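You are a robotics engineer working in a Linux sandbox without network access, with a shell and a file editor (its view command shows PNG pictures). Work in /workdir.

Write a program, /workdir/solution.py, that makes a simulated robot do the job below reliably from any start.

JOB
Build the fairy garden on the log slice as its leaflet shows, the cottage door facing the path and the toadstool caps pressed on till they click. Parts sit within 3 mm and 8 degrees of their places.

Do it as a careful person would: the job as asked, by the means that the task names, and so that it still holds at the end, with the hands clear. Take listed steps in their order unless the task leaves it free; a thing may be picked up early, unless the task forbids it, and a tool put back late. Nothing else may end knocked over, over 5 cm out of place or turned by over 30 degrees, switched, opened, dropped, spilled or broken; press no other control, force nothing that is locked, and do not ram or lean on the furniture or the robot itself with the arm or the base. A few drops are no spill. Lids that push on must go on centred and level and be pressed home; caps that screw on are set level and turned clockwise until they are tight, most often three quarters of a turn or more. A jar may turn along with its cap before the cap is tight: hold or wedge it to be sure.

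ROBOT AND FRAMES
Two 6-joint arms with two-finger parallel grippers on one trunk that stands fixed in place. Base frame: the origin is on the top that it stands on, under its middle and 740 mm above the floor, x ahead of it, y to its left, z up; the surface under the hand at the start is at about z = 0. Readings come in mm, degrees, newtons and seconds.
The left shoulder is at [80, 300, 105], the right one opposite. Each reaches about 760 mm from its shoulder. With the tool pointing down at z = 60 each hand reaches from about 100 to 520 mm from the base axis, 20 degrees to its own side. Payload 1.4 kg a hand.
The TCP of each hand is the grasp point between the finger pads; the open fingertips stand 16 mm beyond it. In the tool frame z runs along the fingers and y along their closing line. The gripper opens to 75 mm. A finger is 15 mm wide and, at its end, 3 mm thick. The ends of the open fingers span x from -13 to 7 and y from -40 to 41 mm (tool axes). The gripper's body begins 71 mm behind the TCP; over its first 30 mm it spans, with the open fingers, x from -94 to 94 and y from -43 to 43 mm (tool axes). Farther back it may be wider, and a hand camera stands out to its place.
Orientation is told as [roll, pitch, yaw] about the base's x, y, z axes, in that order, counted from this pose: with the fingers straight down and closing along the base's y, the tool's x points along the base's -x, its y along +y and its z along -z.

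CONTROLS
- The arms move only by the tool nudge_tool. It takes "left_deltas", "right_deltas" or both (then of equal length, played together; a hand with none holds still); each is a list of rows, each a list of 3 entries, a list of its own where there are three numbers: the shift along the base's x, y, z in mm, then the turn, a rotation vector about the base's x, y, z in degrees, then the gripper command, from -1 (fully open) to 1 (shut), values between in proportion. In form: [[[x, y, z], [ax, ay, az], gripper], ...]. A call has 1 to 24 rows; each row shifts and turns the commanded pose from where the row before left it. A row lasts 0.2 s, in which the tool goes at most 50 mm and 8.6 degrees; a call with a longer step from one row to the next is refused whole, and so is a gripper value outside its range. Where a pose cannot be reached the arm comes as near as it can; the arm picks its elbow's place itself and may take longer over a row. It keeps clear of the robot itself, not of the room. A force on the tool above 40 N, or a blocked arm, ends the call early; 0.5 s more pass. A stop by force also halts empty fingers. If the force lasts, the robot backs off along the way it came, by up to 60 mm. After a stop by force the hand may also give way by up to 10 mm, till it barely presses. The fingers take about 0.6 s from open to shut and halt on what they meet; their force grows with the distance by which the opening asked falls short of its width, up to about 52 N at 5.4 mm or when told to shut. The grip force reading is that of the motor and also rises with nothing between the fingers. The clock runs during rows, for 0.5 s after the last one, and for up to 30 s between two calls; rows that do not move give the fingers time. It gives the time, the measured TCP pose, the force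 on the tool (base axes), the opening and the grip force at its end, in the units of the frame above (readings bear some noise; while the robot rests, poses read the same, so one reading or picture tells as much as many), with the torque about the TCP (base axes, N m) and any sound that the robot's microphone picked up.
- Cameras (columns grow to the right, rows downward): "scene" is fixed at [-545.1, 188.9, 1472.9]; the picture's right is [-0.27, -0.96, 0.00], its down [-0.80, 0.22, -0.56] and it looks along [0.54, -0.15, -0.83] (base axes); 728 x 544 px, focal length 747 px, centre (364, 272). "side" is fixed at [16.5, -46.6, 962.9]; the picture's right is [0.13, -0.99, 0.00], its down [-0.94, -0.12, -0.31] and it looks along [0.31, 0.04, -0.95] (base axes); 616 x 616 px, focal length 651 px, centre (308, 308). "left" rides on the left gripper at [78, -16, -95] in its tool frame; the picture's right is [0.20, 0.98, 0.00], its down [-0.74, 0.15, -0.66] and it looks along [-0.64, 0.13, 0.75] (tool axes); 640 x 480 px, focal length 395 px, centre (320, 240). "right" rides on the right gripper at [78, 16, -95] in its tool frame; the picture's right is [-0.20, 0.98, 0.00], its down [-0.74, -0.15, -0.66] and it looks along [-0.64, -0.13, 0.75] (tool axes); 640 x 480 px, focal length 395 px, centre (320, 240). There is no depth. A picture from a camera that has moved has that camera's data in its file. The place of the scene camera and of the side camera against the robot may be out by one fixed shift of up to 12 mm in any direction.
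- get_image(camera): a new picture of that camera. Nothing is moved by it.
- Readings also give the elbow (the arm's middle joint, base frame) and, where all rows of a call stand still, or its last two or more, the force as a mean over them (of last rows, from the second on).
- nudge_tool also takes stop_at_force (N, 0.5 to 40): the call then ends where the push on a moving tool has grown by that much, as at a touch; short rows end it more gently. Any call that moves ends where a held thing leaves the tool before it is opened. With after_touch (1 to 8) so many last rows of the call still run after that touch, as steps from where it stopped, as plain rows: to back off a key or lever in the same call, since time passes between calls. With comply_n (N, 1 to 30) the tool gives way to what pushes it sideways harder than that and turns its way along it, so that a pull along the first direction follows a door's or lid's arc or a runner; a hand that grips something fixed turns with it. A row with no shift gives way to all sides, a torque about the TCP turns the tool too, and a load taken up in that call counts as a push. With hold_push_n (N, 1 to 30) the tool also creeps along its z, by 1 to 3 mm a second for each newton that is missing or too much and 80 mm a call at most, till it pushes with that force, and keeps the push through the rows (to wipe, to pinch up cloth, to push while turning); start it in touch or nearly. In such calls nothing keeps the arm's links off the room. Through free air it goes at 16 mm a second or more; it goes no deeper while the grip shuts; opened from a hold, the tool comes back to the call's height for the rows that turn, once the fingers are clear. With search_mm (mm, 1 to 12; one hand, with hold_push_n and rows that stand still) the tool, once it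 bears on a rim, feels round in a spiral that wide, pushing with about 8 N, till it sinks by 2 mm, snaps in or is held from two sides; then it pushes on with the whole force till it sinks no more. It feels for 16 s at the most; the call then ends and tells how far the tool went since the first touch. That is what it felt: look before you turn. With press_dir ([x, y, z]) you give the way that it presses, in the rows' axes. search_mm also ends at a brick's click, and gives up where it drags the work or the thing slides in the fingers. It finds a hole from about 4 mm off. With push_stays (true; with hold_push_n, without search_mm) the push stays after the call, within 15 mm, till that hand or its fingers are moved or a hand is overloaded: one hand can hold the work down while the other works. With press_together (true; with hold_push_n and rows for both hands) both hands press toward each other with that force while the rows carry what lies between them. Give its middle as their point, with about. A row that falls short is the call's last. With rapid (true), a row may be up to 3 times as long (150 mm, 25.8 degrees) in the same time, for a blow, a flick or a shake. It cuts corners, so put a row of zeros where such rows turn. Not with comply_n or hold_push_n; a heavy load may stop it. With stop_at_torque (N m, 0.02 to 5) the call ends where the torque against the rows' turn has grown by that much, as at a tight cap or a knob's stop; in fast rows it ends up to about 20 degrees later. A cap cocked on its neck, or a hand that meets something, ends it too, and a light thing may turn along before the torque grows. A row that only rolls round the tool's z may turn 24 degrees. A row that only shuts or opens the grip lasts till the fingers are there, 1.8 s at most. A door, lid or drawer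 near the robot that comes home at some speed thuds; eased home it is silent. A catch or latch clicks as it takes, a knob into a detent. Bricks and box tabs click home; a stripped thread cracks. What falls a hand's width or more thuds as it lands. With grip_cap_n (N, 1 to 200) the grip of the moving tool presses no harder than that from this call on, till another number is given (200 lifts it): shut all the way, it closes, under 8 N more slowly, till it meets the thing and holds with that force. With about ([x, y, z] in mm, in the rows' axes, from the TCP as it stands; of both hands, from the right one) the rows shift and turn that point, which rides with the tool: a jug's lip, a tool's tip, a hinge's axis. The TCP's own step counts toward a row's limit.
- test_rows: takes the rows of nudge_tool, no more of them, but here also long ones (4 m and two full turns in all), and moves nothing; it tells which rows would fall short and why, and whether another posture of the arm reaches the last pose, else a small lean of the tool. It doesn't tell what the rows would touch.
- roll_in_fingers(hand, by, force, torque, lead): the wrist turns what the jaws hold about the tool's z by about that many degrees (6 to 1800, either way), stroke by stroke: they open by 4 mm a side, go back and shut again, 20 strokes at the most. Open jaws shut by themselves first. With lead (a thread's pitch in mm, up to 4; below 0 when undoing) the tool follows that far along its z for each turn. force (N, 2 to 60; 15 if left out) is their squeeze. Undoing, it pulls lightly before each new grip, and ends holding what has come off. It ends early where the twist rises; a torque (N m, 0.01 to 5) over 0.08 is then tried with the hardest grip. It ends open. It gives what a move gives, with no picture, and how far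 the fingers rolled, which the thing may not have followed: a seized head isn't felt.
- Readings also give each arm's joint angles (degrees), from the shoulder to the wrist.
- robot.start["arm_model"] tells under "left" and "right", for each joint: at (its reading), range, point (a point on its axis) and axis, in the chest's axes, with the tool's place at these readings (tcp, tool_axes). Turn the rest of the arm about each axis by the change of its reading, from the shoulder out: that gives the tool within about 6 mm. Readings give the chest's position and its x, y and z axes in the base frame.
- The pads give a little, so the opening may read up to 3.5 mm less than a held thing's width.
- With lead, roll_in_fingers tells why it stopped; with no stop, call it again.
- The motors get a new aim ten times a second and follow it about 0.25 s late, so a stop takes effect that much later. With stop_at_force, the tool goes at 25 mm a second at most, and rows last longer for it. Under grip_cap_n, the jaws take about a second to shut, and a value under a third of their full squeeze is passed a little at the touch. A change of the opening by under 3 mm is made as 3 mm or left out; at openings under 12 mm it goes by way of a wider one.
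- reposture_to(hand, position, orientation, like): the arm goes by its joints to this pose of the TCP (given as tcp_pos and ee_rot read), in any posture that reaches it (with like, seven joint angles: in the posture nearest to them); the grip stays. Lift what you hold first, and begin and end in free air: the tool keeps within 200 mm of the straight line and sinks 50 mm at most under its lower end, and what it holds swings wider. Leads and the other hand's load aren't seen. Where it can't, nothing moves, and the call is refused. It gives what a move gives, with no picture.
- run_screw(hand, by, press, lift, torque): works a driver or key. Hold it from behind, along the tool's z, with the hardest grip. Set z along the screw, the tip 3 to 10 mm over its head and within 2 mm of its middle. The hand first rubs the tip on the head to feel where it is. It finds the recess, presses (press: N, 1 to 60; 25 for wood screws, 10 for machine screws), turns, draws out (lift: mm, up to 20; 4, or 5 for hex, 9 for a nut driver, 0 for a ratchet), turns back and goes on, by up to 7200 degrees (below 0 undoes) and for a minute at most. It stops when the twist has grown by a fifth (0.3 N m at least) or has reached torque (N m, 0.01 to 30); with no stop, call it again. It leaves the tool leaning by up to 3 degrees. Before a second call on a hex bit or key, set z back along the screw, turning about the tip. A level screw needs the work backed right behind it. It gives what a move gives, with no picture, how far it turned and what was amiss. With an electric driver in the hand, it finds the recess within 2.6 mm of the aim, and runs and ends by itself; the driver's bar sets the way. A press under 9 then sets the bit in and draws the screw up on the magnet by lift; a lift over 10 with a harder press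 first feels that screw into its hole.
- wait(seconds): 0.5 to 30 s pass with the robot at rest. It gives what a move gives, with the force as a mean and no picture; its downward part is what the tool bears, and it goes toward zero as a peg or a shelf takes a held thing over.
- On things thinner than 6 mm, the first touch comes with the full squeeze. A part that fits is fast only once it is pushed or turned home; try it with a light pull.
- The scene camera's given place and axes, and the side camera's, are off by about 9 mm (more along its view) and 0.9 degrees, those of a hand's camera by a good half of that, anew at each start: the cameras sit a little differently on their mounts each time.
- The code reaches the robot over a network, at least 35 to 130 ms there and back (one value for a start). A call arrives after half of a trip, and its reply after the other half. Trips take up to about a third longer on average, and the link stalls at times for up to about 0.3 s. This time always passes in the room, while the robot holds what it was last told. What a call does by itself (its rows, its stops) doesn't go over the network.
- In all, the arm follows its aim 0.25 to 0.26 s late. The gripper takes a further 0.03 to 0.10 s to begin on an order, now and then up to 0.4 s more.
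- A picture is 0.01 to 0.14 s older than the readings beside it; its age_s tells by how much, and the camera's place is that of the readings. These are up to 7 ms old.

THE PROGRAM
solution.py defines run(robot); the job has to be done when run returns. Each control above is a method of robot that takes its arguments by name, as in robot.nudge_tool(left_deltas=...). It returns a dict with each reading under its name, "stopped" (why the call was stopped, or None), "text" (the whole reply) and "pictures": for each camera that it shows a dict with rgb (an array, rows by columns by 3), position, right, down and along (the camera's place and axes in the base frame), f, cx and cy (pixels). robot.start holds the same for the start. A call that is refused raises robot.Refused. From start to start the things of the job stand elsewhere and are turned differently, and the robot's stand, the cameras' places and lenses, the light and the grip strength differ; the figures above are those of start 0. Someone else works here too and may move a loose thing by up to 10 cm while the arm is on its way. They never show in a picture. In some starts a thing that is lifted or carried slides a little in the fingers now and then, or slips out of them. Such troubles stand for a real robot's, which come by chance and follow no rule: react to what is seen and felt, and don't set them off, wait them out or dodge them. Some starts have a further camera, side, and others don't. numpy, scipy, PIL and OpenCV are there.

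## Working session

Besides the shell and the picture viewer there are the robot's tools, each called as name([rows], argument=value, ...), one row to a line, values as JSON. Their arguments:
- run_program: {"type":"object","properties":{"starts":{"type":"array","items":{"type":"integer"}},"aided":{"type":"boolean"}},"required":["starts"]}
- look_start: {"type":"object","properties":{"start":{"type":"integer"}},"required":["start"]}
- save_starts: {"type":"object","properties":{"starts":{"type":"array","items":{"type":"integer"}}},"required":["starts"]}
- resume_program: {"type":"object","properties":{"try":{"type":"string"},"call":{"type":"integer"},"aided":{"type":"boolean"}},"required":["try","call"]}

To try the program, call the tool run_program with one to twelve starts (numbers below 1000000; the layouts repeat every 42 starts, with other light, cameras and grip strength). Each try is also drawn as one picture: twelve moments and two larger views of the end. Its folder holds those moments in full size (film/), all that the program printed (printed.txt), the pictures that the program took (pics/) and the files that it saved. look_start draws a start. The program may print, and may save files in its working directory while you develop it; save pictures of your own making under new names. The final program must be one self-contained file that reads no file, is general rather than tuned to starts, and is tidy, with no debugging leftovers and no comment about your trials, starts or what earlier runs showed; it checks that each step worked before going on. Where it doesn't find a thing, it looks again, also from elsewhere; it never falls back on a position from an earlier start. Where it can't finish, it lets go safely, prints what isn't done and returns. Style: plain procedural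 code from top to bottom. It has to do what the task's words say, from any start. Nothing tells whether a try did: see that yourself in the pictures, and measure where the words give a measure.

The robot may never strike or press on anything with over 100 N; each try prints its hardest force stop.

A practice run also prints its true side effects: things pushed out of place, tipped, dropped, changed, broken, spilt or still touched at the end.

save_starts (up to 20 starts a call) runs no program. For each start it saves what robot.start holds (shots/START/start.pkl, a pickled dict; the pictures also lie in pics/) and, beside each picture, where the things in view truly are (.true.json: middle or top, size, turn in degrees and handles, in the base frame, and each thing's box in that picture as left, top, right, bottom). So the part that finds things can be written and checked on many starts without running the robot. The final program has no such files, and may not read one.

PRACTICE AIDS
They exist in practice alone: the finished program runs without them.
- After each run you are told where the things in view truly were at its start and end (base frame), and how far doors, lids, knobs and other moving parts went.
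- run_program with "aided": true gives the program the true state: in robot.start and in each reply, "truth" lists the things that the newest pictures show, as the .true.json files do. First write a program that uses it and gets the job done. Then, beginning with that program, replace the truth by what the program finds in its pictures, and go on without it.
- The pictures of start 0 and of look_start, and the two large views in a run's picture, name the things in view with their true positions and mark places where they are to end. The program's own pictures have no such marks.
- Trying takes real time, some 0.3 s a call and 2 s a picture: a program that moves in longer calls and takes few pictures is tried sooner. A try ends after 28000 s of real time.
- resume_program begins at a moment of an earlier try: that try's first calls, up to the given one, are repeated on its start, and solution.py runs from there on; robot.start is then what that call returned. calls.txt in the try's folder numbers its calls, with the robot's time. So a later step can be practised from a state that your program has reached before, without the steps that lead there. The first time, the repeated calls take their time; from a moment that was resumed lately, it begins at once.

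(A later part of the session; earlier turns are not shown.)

```bash
cd /workdir && wc -l src/*.py && cat src/p1.py src/p1b.py src/p2.py
```

```text
    54 src/dev.py
   193 src/p1.py
    43 src/p1b.py
   168 src/p2.py
    47 src/p2a.py
   127 src/p3.py
    73 src/p3a.py
    33 src/p4.py
   445 src/p5.py
   379 src/p6.py
   201 src/p7.py
   227 src/p8.py
    28 src/sv_only.py
    23 src/x1.py
    24 src/x2.py
  2065 total
"""Builds the fairy garden on the log slice.

The hand cameras do all the seeing. Every thing is modelled as a few coloured convex pieces, and its pose comes
from fitting the model's edges to a picture. The same fits calibrate the arms, whose readings are some degrees off.
Poses are 4 x 4 matrices in the base frame; lengths are in mm and angles in degrees.
"""
import collections
import contextlib
import functools

import cv2
import numpy as np
from scipy.ndimage import binary_erosion
from scipy.sparse.csgraph import dijkstra
from scipy.spatial import ConvexHull, cKDTree
from scipy.spatial.transform import Rotation

HANDS = ("left", "right")
OTHER = {"left": "right", "right": "left"}
SIDE = {"left": 1, "right": -1}
X, Y, Z = np.eye(3)
DOWN = np.diag([-1.0, 1, -1, 1])


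class Setback(Exception):
    """A step that didn't work out."""


# ---------------------------------------------------------------- poses

def frame(turn=(0, 0, 0), shift=(0, 0, 0)):
    """The pose (or stack of poses) with this rotation vector and origin."""
    turn, shift = np.broadcast_arrays(np.radians(turn), np.asarray(shift, float))
    angle = np.linalg.norm(turn, axis=-1)[..., None, None] + 1e-12
    cross = np.zeros(turn.shape + (3,))
    cross[..., [2, 0, 1], [1, 2, 0]] = turn
    cross[..., [1, 2, 0], [2, 0, 1]] = -turn
    cross /= angle
    pose = np.zeros(turn.shape[:-1] + (4, 4))
    pose[..., :3, :3] = np.eye(3) + np.sin(angle) * cross + (1 - np.cos(angle)) * cross @ cross
    pose[..., :3, 3] = shift
    pose[..., 3, 3] = 1
    return pose


def turned(axis, angle):
    return frame(np.multiply.outer(angle, axis))


def shifted(shift):
    return frame(shift=shift)


def inverse(pose):
    return np.linalg.inv(pose)


def twist(pose):
    """Rotation vector and origin of a pose, as six numbers."""
    turn = Rotation.from_matrix(pose[..., :3, :3].reshape(-1, 3, 3)).as_rotvec(degrees=True)
    return np.concatenate([turn.reshape(pose.shape[:-2] + (3,)), pose[..., :3, 3]], -1)


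def adjoint(pose):
    """The matrix that carries a small twist out of the pose's frame."""
    matrix = np.zeros(pose.shape[:-2] + (6, 6))
    matrix[..., :3, :3] = matrix[..., 3:, 3:] = pose[..., :3, :3]
    matrix[..., 3:, :3] = np.radians(np.cross(pose[..., :3, 3:], pose[..., :3, :3], axis=-2))
    return matrix


def carry(pose, points):
    """Points given in the pose's frame, in the frame that the pose is given in."""
    return np.asarray(points, float) @ np.swapaxes(pose[..., :3, :3], -1, -2) + pose[..., None, :3, 3]


def length(vectors):
    return np.linalg.norm(vectors, axis=-1)


def unit(vectors):
    return vectors / (length(vectors)[..., None] + 1e-12)


def angle_between(first, second):
    return np.degrees(np.arccos(np.clip((unit(first) * unit(second)).sum(-1), -1, 1)))


def grid(*axes):
    """Every combination of the values along the axes, one to a row."""
    return np.stack(np.meshgrid(*axes, indexing="ij"), -1).reshape(-1, len(axes)).astype(float)


# ---------------------------------------------------------------- the arms' kinematics

JOINT_LOW = np.array([-148, -88, 20, -88, 2, -118.0])
JOINT_HIGH = np.array([173, 118, 175, 88, 178, 118.0])
JOINT_ZERO = np.array([0, 0, 0, 0, 90, 0.0])
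JOINT_AXES = {hand: np.array([-side * Z, Y, Y, Y, -side * X, -side * Z]) for hand, side in SIDE.items()}
SHOULDER = {hand: np.array([60, 300.0 * side, 105]) for hand, side in SIDE.items()}
LINKS = {hand: np.array([SHOULDER[hand], 20 * X, 264 * Z, (-60, 0, 245), 74.5 * Z, (0, 0, 0)]) for hand in HANDS}
WRIST_TO_TCP = shifted((44, 0, 166))
CAMERA_MOUNT = {"left": frame((-34.37, -27.96, 74.69), (78, -16, -95)),
                "right": frame((-29.51, -36.25, 96.81), (78, 16, -95))}
LINK_MASSES = np.array([0, 1.2, 1.0, 0.45, 0.4, 0.7])
LINK_MIDDLES = np.array([(0, 0, 0), (0, 0, 132), (-30, 0, 122), (0, 0, 37), (0, 0, 30), (9, 0, 81.0)])

# What the readings leave out: joint offsets, joint sag per N m, the foot's turn and shift, the camera mount's.
OFFSETS, SAG, FOOT, MOUNT = (slice(start, start + 6) for start in (0, 6, 12, 18))
USUAL_ERRORS = np.array([0, 0, 0, 0, 0, 0, 0, 0.04, 0.015, 0.42, 0.95, 0, 0, -0.8, 0, 0, 0, 0, 0, 0, 0, 0, 0, 0])
NO_ERRORS = np.zeros(24)
ERROR_SPREAD = np.array([0.7, 0.7, 0.7, 2.5, 2, 3, 0.01, 0.02, 0.02, 0.2, 0.35, 0.01,
                         0.4, 0.6, 0.3, 6, 6, 3, 0.15, 0.15, 0.15, 0.25, 0.25, 0.35])


def link_poses(hand, joints):
    """The poses of the six links, for one set of joint angles or a stack of them."""
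    steps = frame((np.asarray(joints) - JOINT_ZERO)[..., None] * JOINT_AXES[hand], LINKS[hand])
    for index in range(1, 6):
        steps[..., index, :, :] = steps[..., index - 1, :, :] @ steps[..., index, :, :]
    return steps


def read_tool(hand, joints):
    """The tool pose that the robot reads at these joint angles."""
    return link_poses(hand, joints)[..., 5, :, :] @ WRIST_TO_TCP


def solve_joints(hand, tool):
    """The joint angles at which the robot reads this tool pose; NaN where it is too far away."""
    side = SIDE[hand]
    wrist = (tool @ inverse(WRIST_TO_TCP))[..., :3, 3] - SHOULDER[hand]
    azimuth = np.degrees(np.arctan2(wrist[..., 1], wrist[..., 0]))
    local = turned(Z, -azimuth) @ tool
    pitch = np.arctan2(local[..., 0, 2], local[..., 2, 2]) % (2 * np.pi)
    swing = -np.degrees(np.arcsin(np.clip(local[..., 1, 2], -1, 1)))
    rest = turned(X, -swing) @ turned(Y, -np.degrees(pitch)) @ local
    roll = np.degrees(np.arctan2(rest[..., 1, 0], rest[..., 0, 0]))
    out = length(wrist[..., :2]) - 20 - 74.5 * np.sin(pitch)
    up = wrist[..., 2] - 74.5 * np.cos(pitch)
    upper, fore = 264.0, np.hypot(60, 245)
    cosine = (out ** 2 + up ** 2 - upper ** 2 - fore ** 2) / (2 * upper * fore)
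    bend = np.where(abs(cosine) < 0.995, np.arccos(np.clip(cosine, -1, 1)), np.nan)
    shoulder = np.arctan2(out, up) - np.arctan2(fore * np.sin(bend), upper + fore * cosine)
    elbow = bend + np.arctan2(60, 245)
    shoulder, elbow, pitch = np.degrees([shoulder, elbow, pitch])
    return np.stack([-side * azimuth, shoulder, elbow, pitch - shoulder - elbow, 90 - side * swing, -side * roll], -1)


def joint_errors(hand, joints, errors):
    """How far the joints truly stand from their readings: offsets, and sag under the arm's weight."""
    links = link_poses(hand, joints)
    turns, origins = links[..., :3, :3], links[..., :3, 3]
    axes = (turns @ JOINT_AXES[hand][..., None])[..., 0]
    moments = ((turns @ LINK_MIDDLES[..., None])[..., 0] + origins) * LINK_MASSES[:, None]
    beyond = np.triu(np.ones((6, 6)))
    lever = beyond @ moments - (beyond @ LINK_MASSES)[:, None] * origins
    torques = 0.00981 * (axes[..., 1] * lever[..., 0] - axes[..., 0] * lever[..., 1])
    return errors[OFFSETS] + errors[SAG] * torques


def foot_error(hand, errors):
    foot = shifted(SHOULDER[hand] * (1, 1, 0))
    return foot @ frame(errors[FOOT][:3], errors[FOOT][3:]) @ inverse(foot)


def true_links(hand, joints, errors):
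    return foot_error(hand, errors) @ link_poses(hand, joints + joint_errors(hand, joints, errors))


def true_tool(hand, joints, errors):
    return true_links(hand, joints, errors)[..., 5, :, :] @ WRIST_TO_TCP


def true_mount(hand, errors):
    return CAMERA_MOUNT[hand] @ frame(errors[MOUNT][:3], errors[MOUNT][3:])


def true_camera(hand, joints, errors):
    return true_tool(hand, joints, errors) @ true_mount(hand, errors)


def joints_for(hand, tool, errors):
    """The joint readings at which the tool truly has this pose."""
    true = solve_joints(hand, inverse(foot_error(hand, errors)) @ tool)
    first = true - joint_errors(hand, true, errors)
    return true - joint_errors(hand, first, errors)


def joint_room(joints):
    """Degrees left to the nearest joint limit; far below zero where there is no solution."""
    return np.nan_to_num(np.minimum(joints - JOINT_LOW, JOINT_HIGH - joints), nan=-1e3).min(-1)



# ---------------------------------------------------------------- colours

# Means and spreads of log(red / green), log(blue / green) and log brightness, counted from the table's own.
COLOURS = {
    "table": (0, 0, -0.15, 0.03, 0.03, 0.35), "grey": (0.14, 0.17, -0.65, 0.04, 0.07, 0.4),
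    "white": (0.16, 0.12, 0.25, 0.04, 0.05, 0.35), "stone": (0.14, 0.18, 0.15, 0.04, 0.05, 0.25),
    "wood": (0.3, -0.07, 0.25, 0.05, 0.05, 0.35), "rings": (0.3, -0.13, 0.3, 0.06, 0.05, 0.25),
    "bark": (0.28, 0, -0.45, 0.04, 0.06, 0.5), "dark": (0.43, -0.27, -0.8, 0.1, 0.18, 0.45),
    "leaf": (0.06, -0.55, -0.55, 0.12, 0.22, 0.45), "cream": (0.19, -0.01, 0.15, 0.035, 0.045, 0.4),
    "shade": (0.24, -0.05, -0.55, 0.035, 0.055, 0.35), "blue": (-0.2, 0.55, -0.5, 0.2, 0.15, 0.4),
    "yellow": (0.27, -0.48, 0.05, 0.05, 0.12, 0.35), "brown": (0.48, -0.02, -0.35, 0.05, 0.04, 0.35),
    "orange": (0.71, -0.2, -0.4, 0.09, 0.09, 0.35), "red": (0.95, 0.07, -0.25, 0.28, 0.08, 0.45),
    "black": (0.18, 0.12, -0.8, 0.1, 0.1, 0.3), "green": (-0.28, -0.22, -0.4, 0.16, 0.12, 0.35),
}
COLOUR_NAMES = list(COLOURS)
RAGGED = ("bark", "rings", "leaf")
BIN_LOW, BIN_STEP, BIN_COUNTS = np.array([-0.6, -0.9, -2]), np.array([0.025, 0.025, 0.25]), np.array([76, 64, 12])


def likeness_table():
    """For each bin of colour space and each colour, from -1 (unlike) to 1 (as like as any other colour)."""
    values = np.array(list(COLOURS.values()))
    bins = BIN_LOW + BIN_STEP * (grid(*map(range, BIN_COUNTS)) + 0.5)
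    unlikeness = (((bins[:, None] - values[:, :3]) / values[:, 3:]) ** 2).sum(-1) / 2
    excess = unlikeness - np.minimum(unlikeness.min(1, keepdims=True), 4)
    return np.vstack([np.clip(2 - excess / 1.5, -1, 1), np.zeros(len(values))]).astype(np.float32)


LIKENESS = likeness_table()
HIDDEN = len(LIKENESS) - 1


def colour_bins(smooth):
    """Each pixel's bin of colour space. The green table stands in for a grey card."""
    logs = np.log(smooth + 6.0, dtype=np.float32)
    features = logs @ np.float32([[1, 0, 1 / 3], [-1, -1, 1 / 3], [0, 1, 1 / 3]])
    few = features[::5, ::5].reshape(-1, 3)
    table = few[(abs(few[:, :2] + 0.25) < 0.2).all(1) & (few[:, :2].sum(1) < -0.25) & (few[:, 2] > 3.6)]
    table = np.median(np.vstack([table, np.tile((-0.13, -0.21, 4.7), (150, 1))]), 0)
    steps = np.clip((features - np.float32(table + BIN_LOW)) / np.float32(BIN_STEP), 0, BIN_COUNTS - 1).astype(np.uint16)
    return steps @ np.uint16([BIN_COUNTS[1] * BIN_COUNTS[2], BIN_COUNTS[2], 1])

# ---------------------------------------------------------------- shapes

def block(colour, xs, ys, zs):
    return colour, grid(xs, ys, zs)


def lathe(colour, *profile, at=(0, 0), sides=24):
    """A turned piece from its (radius, height) profile."""
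    angles = np.linspace(0, 2 * np.pi, sides, endpoint=False)
    return colour, np.array([(at[0] + r * np.cos(a), at[1] + r * np.sin(a), z) for r, z in profile for a in angles])


def prism(colour, outline, ys):
    """A piece with this (x, z) outline, drawn out along y."""
    return colour, np.array([(x, y, z) for x, z in outline for y in ys], float)


def placed(piece, pose):
    return piece[0], carry(pose, piece[1])


def solid(pieces):
    """Faces, edges and extent of a shape that is made of coloured convex pieces."""
    hulls = [ConvexHull(corners) for _, corners in pieces]
    ends, sides = [], []
    for hull in (hull for hull, (colour, _) in zip(hulls, pieces) if colour not in RAGGED):
        for index, (triangle, neighbours) in enumerate(zip(hull.simplices, hull.neighbors)):
            for corner, neighbour in enumerate(neighbours):
                normals = hull.equations[[index, neighbour], :3]
                if neighbour > index and normals[0] @ normals[1] < 0.9999:
                    ends.append(hull.points[np.delete(triangle, corner)])
                    sides.append(normals)
    faces = [np.unique(hull.equations.round(6), axis=0) for hull in hulls]
    most = max(map(len, faces))
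    corners = np.concatenate([hull.points for hull in hulls])
    middles = np.array([(hull.min_bound + hull.max_bound) / 2 for hull in hulls])
    middle = (corners.min(0) + corners.max(0)) / 2
    return {"faces": np.array([np.pad(planes, ((0, most - len(planes)), (0, 0)), "edge") for planes in faces]),
            "colours": np.array([COLOUR_NAMES.index(colour) for colour, _ in pieces]),
            "middles": middles, "radii": np.array([length(h.points - m).max() for h, m in zip(hulls, middles)]),
            "pieces": [hull.points[hull.vertices] for hull in hulls], "corners": corners, "middle": middle,
            "radius": length(corners - middle).max(), "ends": np.array(ends), "sides": np.array(sides)}


def with_skin(shape, step):
    """Adds points on the shape's surface, about a step apart."""
    low, high = shape["corners"].min(0), shape["corners"].max(0)
    skin = []
    for axis, sign in grid(range(3), (1, -1)).astype(int):
        spans = [np.linspace(a + 0.3, b - 0.3, int((b - a) / step) + 2) for a, b in zip(low, high)]
        spans[axis] = [(low if sign > 0 else high)[axis]]
        eye = shape["middle"] - 5000 * sign * np.eye(3)[axis]
        rays = unit(grid(*spans) - eye)
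        depth, owner, _, normal = cast([(shape, shifted(-eye))], rays)
        skin.append((eye + rays * depth[:, None])[(owner == 0) & (abs(normal[:, axis]) > 0.5)])
    return {**shape, "skin": np.concatenate(skin)}


def cast(scene, rays):
    """What rays from the origin meet first among the (shape, pose) pairs: depth, index, colour and normal."""
    depth, owner = np.full(len(rays), 1e4), np.full(len(rays), -1)
    colour, normal = np.full(len(rays), -1), np.zeros((len(rays), 3))
    directions = unit(rays)
    for index, (shape, pose) in enumerate(scene):
        middles = carry(pose, shape["middles"])
        along = np.maximum(directions @ middles.T, 0)
        ray, piece = np.nonzero((middles ** 2).sum(1) - along ** 2 < shape["radii"] ** 2)
        if not len(ray):
            continue
        normals = shape["faces"][..., :3] @ pose[:3, :3].T
        inside = normals @ pose[:3, 3] - shape["faces"][..., 3] - 0.04
        slope = (normals[piece] @ rays[ray, :, None])[..., 0]
        crossing = inside[piece] / np.where(slope == 0, -1e-9, slope)
        entries = np.where(slope <= 0, crossing, -1e9)
        entry = entries.max(1)
        hits = np.nonzero((entry < np.where(slope <= 0, 1e9, crossing).min(1)) & (entry > 0) & (entry < depth[ray]))[0]
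        hits = hits[np.argsort(-entry[hits])]
        ray, piece = ray[hits], piece[hits]
        depth[ray], owner[ray], colour[ray] = entry[hits], index, shape["colours"][piece]
        normal[ray] = normals[piece, entries[hits].argmax(1)]
    return depth, owner, colour, normal


def half_round(radius, height, count):
    return [(radius * np.cos(a), height + radius * np.sin(a)) for a in np.linspace(0, np.pi, count)]


def pegs(colour):
    return [lathe(colour, (1.7, 0), (2.9, 1.5), (2.9, 11), at=(x, 0), sides=12) for x in (-22, 22)]


def hole(at, radius, top):
    return lathe("dark", (radius, top - 1), (radius, top), at=at, sides=16)


def stone(number):
    corners = lathe("stone", (1, 37.5), (1, 38.8), sides=7)[1] * (10.7, 8.4, 1)
    return placed(("stone", corners), frame(23.5 * number * Z, (3 * (-1) ** number, 12 - 24 * number, 0)))


def finger_pieces(opening, depth):
    tip = [(6.9, 0.1, 15.9), (-5.3, 0.1, 15.9), (5.7, 3.1, 14.2), (-5, 2.5, 14.2)]
    waist = [(6, 0.1, -11.4), (5.8, 7.5, -11.4), (-30.1, 0.9, -11.4), (-29, 3, -11.4)]
    root = waist + np.array([(0, 0, -1), (0, 0.413, -1), (-0.92, 0.066, -1), (-0.92, 0.09, -1)]) * (depth - 11.4)
    return [("grey", (np.array(corners) + opening / 2 * Y) * (1, side, 1))
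            for corners in (tip + waist, [*waist, *root]) for side in (1, -1)]


# Where the parts go, in the frame of the slice: x, y, height of the part's foot, and turn.
SEATS = {"cottage": [(0, 52, 28, 0)], "roof": [(0, 52, 80, 0)], "pot": [(0, 52, 108, 0)],
         "stem": [(-70, 60, 27, 0), (-84, 6, 27, 0), (76, 52, 27, 0)],
         "cap": [(-70, 60, 66, 0), (-84, 6, 66, 0), (76, 52, 66, 0)],
         "lantern": [(56, -6, 27, 0)], "fence": [(-66, -59, 27, -28), (66, -59, 27, 28)], "arch": [(0, -88, 27, 0)]}
ARCH_RIMS = list(zip(half_round(18, 55, 7), half_round(26, 55, 7)))

PIECES = {
    "slice": [lathe("bark", (121, 0), (121, 36.2), sides=32), lathe("rings", (112, 34), (112, 36.8), sides=32)]
    + [hole(seat[:2], 5.2, 37) for seat in SEATS["stem"]] + [hole(SEATS["lantern"][0][:2], 4.2, 37)]
    + [hole(carry(frame(turn * Z, (x, y, 0)), [peg * X])[0, :2], 3.3, 37)
       for x, y, _, turn in SEATS["fence"] + SEATS["arch"] for peg in (-22, 22)]
    + [stone(number) for number in range(4)]
    + [lathe("leaf", (r, 36), (r, 38 + 0.6 * r), (r / 2, 38 + r), at=(x, y), sides=8)
       for x, y, r in ((-40, 96, 11), (41, 96, 12), (96, 6, 13), (-35, -17, 15))],
    "cottage": [block("cream", (-25, 25), (-22, 22), (0, 60)), block("shade", (-20, 20), (-16.5, 16.5), (59, 60.1)),
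                prism("blue", [(-8.3, 11), (8.3, 11)] + half_round(8.3, 34, 7), (-22.3, -21))]
    + [block("yellow", xs, ys, (32.3, 46.2)) for side in (1, -1)
       for xs, ys in (((11.2 * side, 21.6 * side), (-22.3, -21)), ((24 * side, 25.3 * side), (-5.2, 5.2)))],
    "roof": [block("wood", (-18.5, 18.5), (-15.7, 15.7), (0, 8)), hole((0, 0), 4.2, 38.4),
             prism("brown", [(side * x, z) for side in (1, -1) for x, z in ((33.4, 8), (33.4, 12.7), (9, 38.3))],
                   (-27.3, 27.3))],
    "pot": [lathe("orange", (2.7, 0), (3.7, 1), (3.7, 10)), lathe("orange", (7.4, 10), (7, 30.2)),
            lathe("orange", (8.5, 30.2), (8.5, 34)), lathe("black", (5.35, 33), (5.35, 34.1))],
    "stem": [lathe("white", (3.5, 0), (4.85, 1.3), (4.85, 11)), lathe("white", (8.5, 11), (7.2, 39)),
             lathe("white", (4, 39), (4, 45.7), (2.7, 47))],
    "cap": [lathe("red", (16.1, 0), (16.1, 8.1), (14.7, 11.5), (12.3, 14.5), (8.5, 17), (4, 18.4), (1, 19), sides=32)],
    "lantern": [lathe("black", (2.8, 0), (3.8, 1), (3.8, 11)), lathe("black", (7, 11), (2.8, 20.6)),
                lathe("black", (2.8, 20.6), (2.8, 57.6), sides=16), lathe("black", (6.9, 57.6), (6.9, 60.4)),
                lathe("yellow", (6.9, 60.4), (6.8, 71.5)), lathe("black", (7.9, 71.5), (7.9, 73.4), (1.8, 79.5))],
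    "fence": pegs("white") + [block("white", (-22, 22), (-1.8, 1.8), (z - 2.5, z + 2.5)) for z in (18, 32)]
    + [prism("white", [(x - 4, 11.5), (x + 4, 11.5), (x + 4, 42.4), (x, 46.5), (x - 4, 42.4)], (-3.4, 3.4))
       for x in range(-22, 23, 11)],
    "arch": pegs("green") + [block("green", (18 * side, 26 * side), (-5, 5), (11, 55)) for side in (1, -1)]
    + [prism("green", first + second, (-5, 5)) for first, second in zip(ARCH_RIMS, ARCH_RIMS[1:])],
    "fence holder": [block("wood", (-45, 45), (-62, 62), (0, 20))],
    "peg holder": [block("wood", (-105, 105), (-25, 25), (0, 20))],
}
SKIN_STEPS = {"slice": 5, "fence holder": 5, "peg holder": 5, "cottage": 3.5, "roof": 3.5}
SHAPES = {kind: with_skin(solid(pieces), SKIN_STEPS.get(kind, 2.5)) for kind, pieces in PIECES.items()}

# For each kind: its main colour, the turn about its own axis that leaves it the same, and the ways it can rest.
UPRIGHT, ON_FACE, UPSIDE_DOWN = (0, 0, 0), (90, 0, 0), (180, 0, 0)
KINDS = {
    "slice": ("rings", 360, [UPRIGHT]),
    "fence holder": ("wood", 180, [UPRIGHT]), "peg holder": ("wood", 180, [UPRIGHT]),
    "cottage": ("cream", 360, [UPRIGHT, ON_FACE, (-90, 0, 0), (0, 90, 0), (0, -90, 0), UPSIDE_DOWN]),
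    "roof": ("brown", 180, [UPRIGHT, ON_FACE, (0, 28, 0), (0, 134, 0), UPSIDE_DOWN]),
    "pot": ("orange", 15, [UPRIGHT, (87, 0, 0), UPSIDE_DOWN]), "stem": ("white", 15, [UPRIGHT, (93, 0, 0)]),
    "cap": ("red", 15, [UPRIGHT, UPSIDE_DOWN]), "lantern": ("yellow", 15, [(89, 0, 0)]),
    "fence": ("white", 180, [ON_FACE]), "arch": ("green", 180, [ON_FACE]),
}
# How many there are of each kind, in the order in which they are looked for.
COUNTS = {"slice": 1, "fence holder": 1, "peg holder": 1, "cottage": 1, "roof": 1, "stem": 3, "cap": 3, "arch": 1,
          "fence": 2, "lantern": 1, "pot": 1}
# The things that others stand on or in: the heights of their tops, and their holes.
TOPS = {"slice": 38, "fence holder": 20, "peg holder": 20}
SOCKETS = {"slice": SEATS, "fence holder": {kind: [(0, y, 9, 0) for y in (-44, 0, 44)] for kind in ("fence", "arch")},
           "peg holder": {kind: [(x, 0, 9.5, 0) for x in range(-84, 85, 42)] for kind in ("lantern", "pot")}}
```

```bash
cd /workdir && cat src/p3.py src/p4.py
```

```text
# ---------------------------------------------------------------- fitting a shape to a picture

def project(view, points):
    """Pixels of points that are given in the camera's frame."""
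    return points[..., :2] / np.maximum(points[..., 2:], 1) * view["focal"] + view["centre"]


def rays_through(view, pixels):
    return np.concatenate([(pixels - view["centre"]) / view["focal"], np.ones(pixels.shape[:-1] + (1,))], -1)


def bins_at(view, pixels):
    """The colour bins at these pixels. The picture's border counts as hidden, and so does all beyond it."""
    columns, rows = np.moveaxis(np.clip(pixels + 0.5, 0, 2 * view["centre"]).astype(int), -1, 0)
    return view["bins"][rows, columns]


def paint(view, mask, pieces, pose):
    """Marks in the mask where convex pieces show, at this pose in the camera's frame."""
    for corners in pieces:
        points = carry(pose, corners)
        if points[:, 2].min() > 10:
            cv2.fillConvexPoly(mask, cv2.convexHull(project(view, points).round().astype(np.int32)), 1)


def match_colours(view, shape, pose, others, reach):
    """Slides the shape across the picture, by up to reach mm, to where the colours bear it out best.

    Poses are in the camera's frame. Gives the score (1 at best, 0 for nothing there), the share of the shape that
    is in sight, and the pose."""
    corners = np.clip(project(view, carry(pose, shape["corners"])), -150, 2 * view["centre"] + 150)
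    step = max(1, np.sqrt(np.ptp(corners, axis=0).prod()) / np.clip(shape["radius"] / 3, 18, 40))
    spans = [np.arange(values.min() - 2 * step, values.max() + 3 * step, step) for values in corners.T]
    pixels = grid(*spans)
    rays = rays_through(view, pixels)
    depth, owner, colour, _ = cast([(shape, pose)], rays)
    other_depth, _, other_colour, _ = cast(others, rays)
    counts = np.bincount(colour[owner == 0], minlength=1)
    inside = (owner == 0) & (depth < other_depth)
    around = cv2.dilate(np.uint8(inside).reshape(len(spans[0]), -1), np.ones((5, 5))).ravel() > 0
    around &= (owner < 0) & (other_colour != counts.argmax())
    if inside.sum() < 5:
        return 0, 0, pose
    weights = np.append(counts[colour[inside]] ** -0.5 / np.sqrt(counts).sum(),
                        np.full(around.sum(), -inside.sum() / counts.sum() / (around.sum() + 1))) / 2
    colours = np.append(colour[inside], np.full(around.sum(), counts.argmax()))
    pixels = np.concatenate([pixels[inside], pixels[around]])
    scale = carry(pose, [shape["middle"]])[0, 2] / view["focal"]
    slide, span = np.zeros(2), reach / scale
    while True:
        slides = slide + grid(range(-4, 5), range(-4, 5)) * span / 4
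        bins = bins_at(view, pixels + slides[:, None])
        scores = LIKENESS[bins, colours] @ weights
        best = np.argmax(scores - 0.04 * (length(slides) * scale / reach) ** 2)
        slide, span = slides[best], span / 4
        if span < max(1.2, step / 2):
            return scores[best], (bins[best] != HIDDEN) @ abs(weights), shifted((*slide * scale, 0)) @ pose


def visible_edges(view, shape, pose, others):
    """Points on the edges that the shape shows: in the camera's frame, as pixels, the ways across, the colours."""
    facing = (shape["sides"] @ (inverse(pose)[:3, 3] - shape["ends"][:, 0])[..., None])[..., 0] > 0
    sharp = (shape["sides"][:, 0] * shape["sides"][:, 1]).sum(1) < 0.8
    ends = carry(pose, shape["ends"][(facing.sum(1) == 1) | (facing.all(1) & sharp)])
    places = project(view, ends) / view["centre"] - 1
    ends = ends[(places.min(1) < 1).all(1) & (places.max(1) > -1).all(1) & (ends[..., 2].min(1) > 15)]
    runs = np.diff(project(view, ends), axis=1)[:, 0]
    reached = np.append(0, np.cumsum(np.minimum(length(runs), 600)))
    stations = np.arange(1, reached[-1], max(2, reached[-1] / 700))
    on = np.searchsorted(reached, stations) - 1
    points = ends[on, 0] + ((stations - reached[on]) / np.diff(reached)[on])[:, None] * (ends[on, 1] - ends[on, 0])
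    pixels, across = project(view, points), unit(runs[on]) @ np.array([[0, 1], [-1, 0]])
    rays = rays_through(view, pixels + np.array([0, -1.2, 1.2])[:, None, None] * across)
    depth, owner, colour, normal = (found.reshape((3, len(points)) + found.shape[1:])
                                    for found in cast([(shape, pose)] + others, rays.reshape(-1, 3)))
    hidden = (depth[0] < points[:, 2] - 0.5) | ((owner[1:] > 0) & (depth[1:] < points[:, 2] - 3)).any(0)
    hidden |= (bins_at(view, pixels + np.array([-3, 3])[:, None, None] * across) == HIDDEN).any(0)
    marked = (colour[1] != colour[2]) | (abs(depth[1] - depth[2]) > 6) | ((normal[1] * normal[2]).sum(1) < 0.7)
    keep = ~hidden & marked & (owner[1:] == 0).any(0)
    return points[keep], pixels[keep], across[keep], colour[1:, keep]


def find_edges(view, pixels, across, colours, radius):
    """How many pixels across each expected edge lies in the picture, and how clear it is there, from 0 to 1."""
    offsets = np.arange(-round(radius) - 2, round(radius) + 2.1, 0.5)
    places = pixels[:, None] + across[:, None] * offsets[:, None]
    levels = cv2.remap(view["smooth"], np.float32(places), None, cv2.INTER_LINEAR, None, cv2.BORDER_REPLICATE) * 1.0
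    change = length(levels[:, 4:] - levels[:, :-4])
    contrast = (change / (levels[:, 4:] + levels[:, :-4] + 40).mean(-1))[:, 1:-1]
    bins = bins_at(view, places)
    agreement = (bins[:, :-6] != HIDDEN) * (bins[:, 6:] != HIDDEN) * 1.0
    for side, colour in zip((bins[:, :-6], bins[:, 6:]), colours[..., None]):
        agreement *= np.where(colour < 0, 1, 0.7 + 0.3 * LIKENESS[side, colour])
    peaks = (change[:, 1:-1] >= change[:, 2:]) & (change[:, 1:-1] >= change[:, :-2])
    scores = peaks * np.minimum(contrast, 0.5) * agreement * np.exp(-0.85 * (offsets[3:-3] / radius) ** 2)
    row, best = np.arange(len(pixels)), scores.argmax(1)
    before, at, after = (change[row, best + shift] for shift in range(3))
    fine = 0.25 * np.clip((before - after) / (before - 2 * at + after - 1e-9), -1, 1)
    return offsets[best + 3] + fine, (scores[row, best] > 0) * np.minimum(contrast[row, best] / 0.15, 1) ** 2


def fit_edges(view, shape, pose, others, pivot, covariance, start, reach):
    """Fits the shape to the picture's edges, searching from start on and up to reach pixels across.

    The shape is expected at pose, give or take a turn and a shift with this covariance in the pivot's frame."""
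    change = twist(inverse(pivot) @ start @ inverse(pose) @ pivot)
    stiffness = np.linalg.inv(covariance)
    fit = {"pose": start, "edges": 0, "count": 0}
    for radius in np.geomspace(reach, 1.8, 5):
        points, pixels, across, colours = visible_edges(view, shape, fit["pose"], others)
        if len(points) < 8:
            return {**fit, "edges": 0}
        offsets, clearness = find_edges(view, pixels, across, colours, radius)
        slopes = np.c_[across, -(across * points[:, :2]).sum(1) / points[:, 2]] * view["focal"] / points[:, 2:]
        levers = carry(inverse(pivot), points) - change[3:]
        jacobian = np.c_[np.radians(np.cross(levers, slopes @ pivot[:3, :3])), slopes @ pivot[:3, :3]]
        step = np.zeros(6)
        for _ in range(3):
            weighted = jacobian.T * clearness / (1 + (3 * (offsets - jacobian @ step) / radius) ** 2)
            step = np.linalg.solve(weighted @ jacobian + stiffness, weighted @ offsets - stiffness @ change)
        change, offsets = change + step, offsets - jacobian @ step
        fit = {"pose": pivot @ frame(change[:3], change[3:]) @ inverse(pivot) @ pose, "count": len(points),
               "pivot": pivot @ shifted(change[3:]), "information": weighted @ jacobian, "pull": weighted @ offsets,
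               "edges": np.mean(np.sqrt(clearness) / (1 + (offsets / 0.9) ** 4)), "change": change}
    return fit


# ---------------------------------------------------------------- the robot's bulk, as balls (x, y, z, radius)

FINGER_BALLS = np.concatenate([
    np.linspace((6.5 - front, front, z, front), (x + back, back, z, back), count) for z, x, front, back, count in (
        (14.3, -6, 1.7, 1.6, 4), (10.5, -10, 2, 1.8, 4), (6, -14, 2.4, 2, 5), (1, -19, 2.8, 2.2, 5),
        (-5, -24, 3.3, 2.5, 5), (-12, -31, 4, 3, 5), (-21, -40, 6, 4, 5), (-32, -52, 9, 5, 5),
        (-45, -67, 12, 7, 5), (-59, -94, 14, 9, 6))])
HAND_BALLS = np.concatenate([np.c_[grid((-80, -55, -32, -8), (-30, 0, 30), [-78]), np.full(12, 16)],
                             np.linspace((-44, 0, -105, 32), (-44, 0, -185, 32), 4)])
CAMERA_BALLS = np.array([(0, 0, -115, 10), (22, 4, -113, 10), (44, 8, -110, 10), (64, 12, -107, 10),
                         (87, 18, -105, 22)])
LINK_BALLS = [np.linspace((0, 0, -85, 36), (10, 0, 0, 50), 3), np.linspace((0, 0, 45, 38), (0, 0, 264, 42), 6),
              np.linspace((-60, 0, 30, 38), (-60, 0, 245, 40), 6),
              np.array([(0, 0, 40, 36), (-45, 0, 74.5, 34), (-70, 0, 74.5, 38)])]
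MAST_BALLS = np.concatenate([np.c_[grid((-17, 17), (-17, 17), (10, 32)), np.full(8, 25)], [(0, 0, 70, 38)],
                             np.linspace((0, 0, 100, 28), (-120, 0, 400, 28), 9)])


def hand_balls(hand, opening):
    """The balls of the fingers and then of the rest of the hand, in the tool's frame."""
    finger = FINGER_BALLS + (0, opening / 2, 0, 0)
    return np.concatenate([finger, finger * (1, -1, 1, 1), CAMERA_BALLS * (1, -SIDE[hand], 1, 1), HAND_BALLS])


def arm_balls(hand, joints, errors, in_hand):
    """Centres and radii of the balls in the hand and then of the links from the wrist down, in the base frame."""
    links = true_links(hand, joints, errors)
    groups = [(links[..., 5, :, :] @ WRIST_TO_TCP, in_hand)]
    groups += [(links[..., index, :, :], LINK_BALLS[index]) for index in (3, 2, 1, 0)]
    return (np.concatenate([carry(pose, balls[:, :3]) for pose, balls in groups], -2),
            np.concatenate([balls[:, 3] for _, balls in groups]))
```

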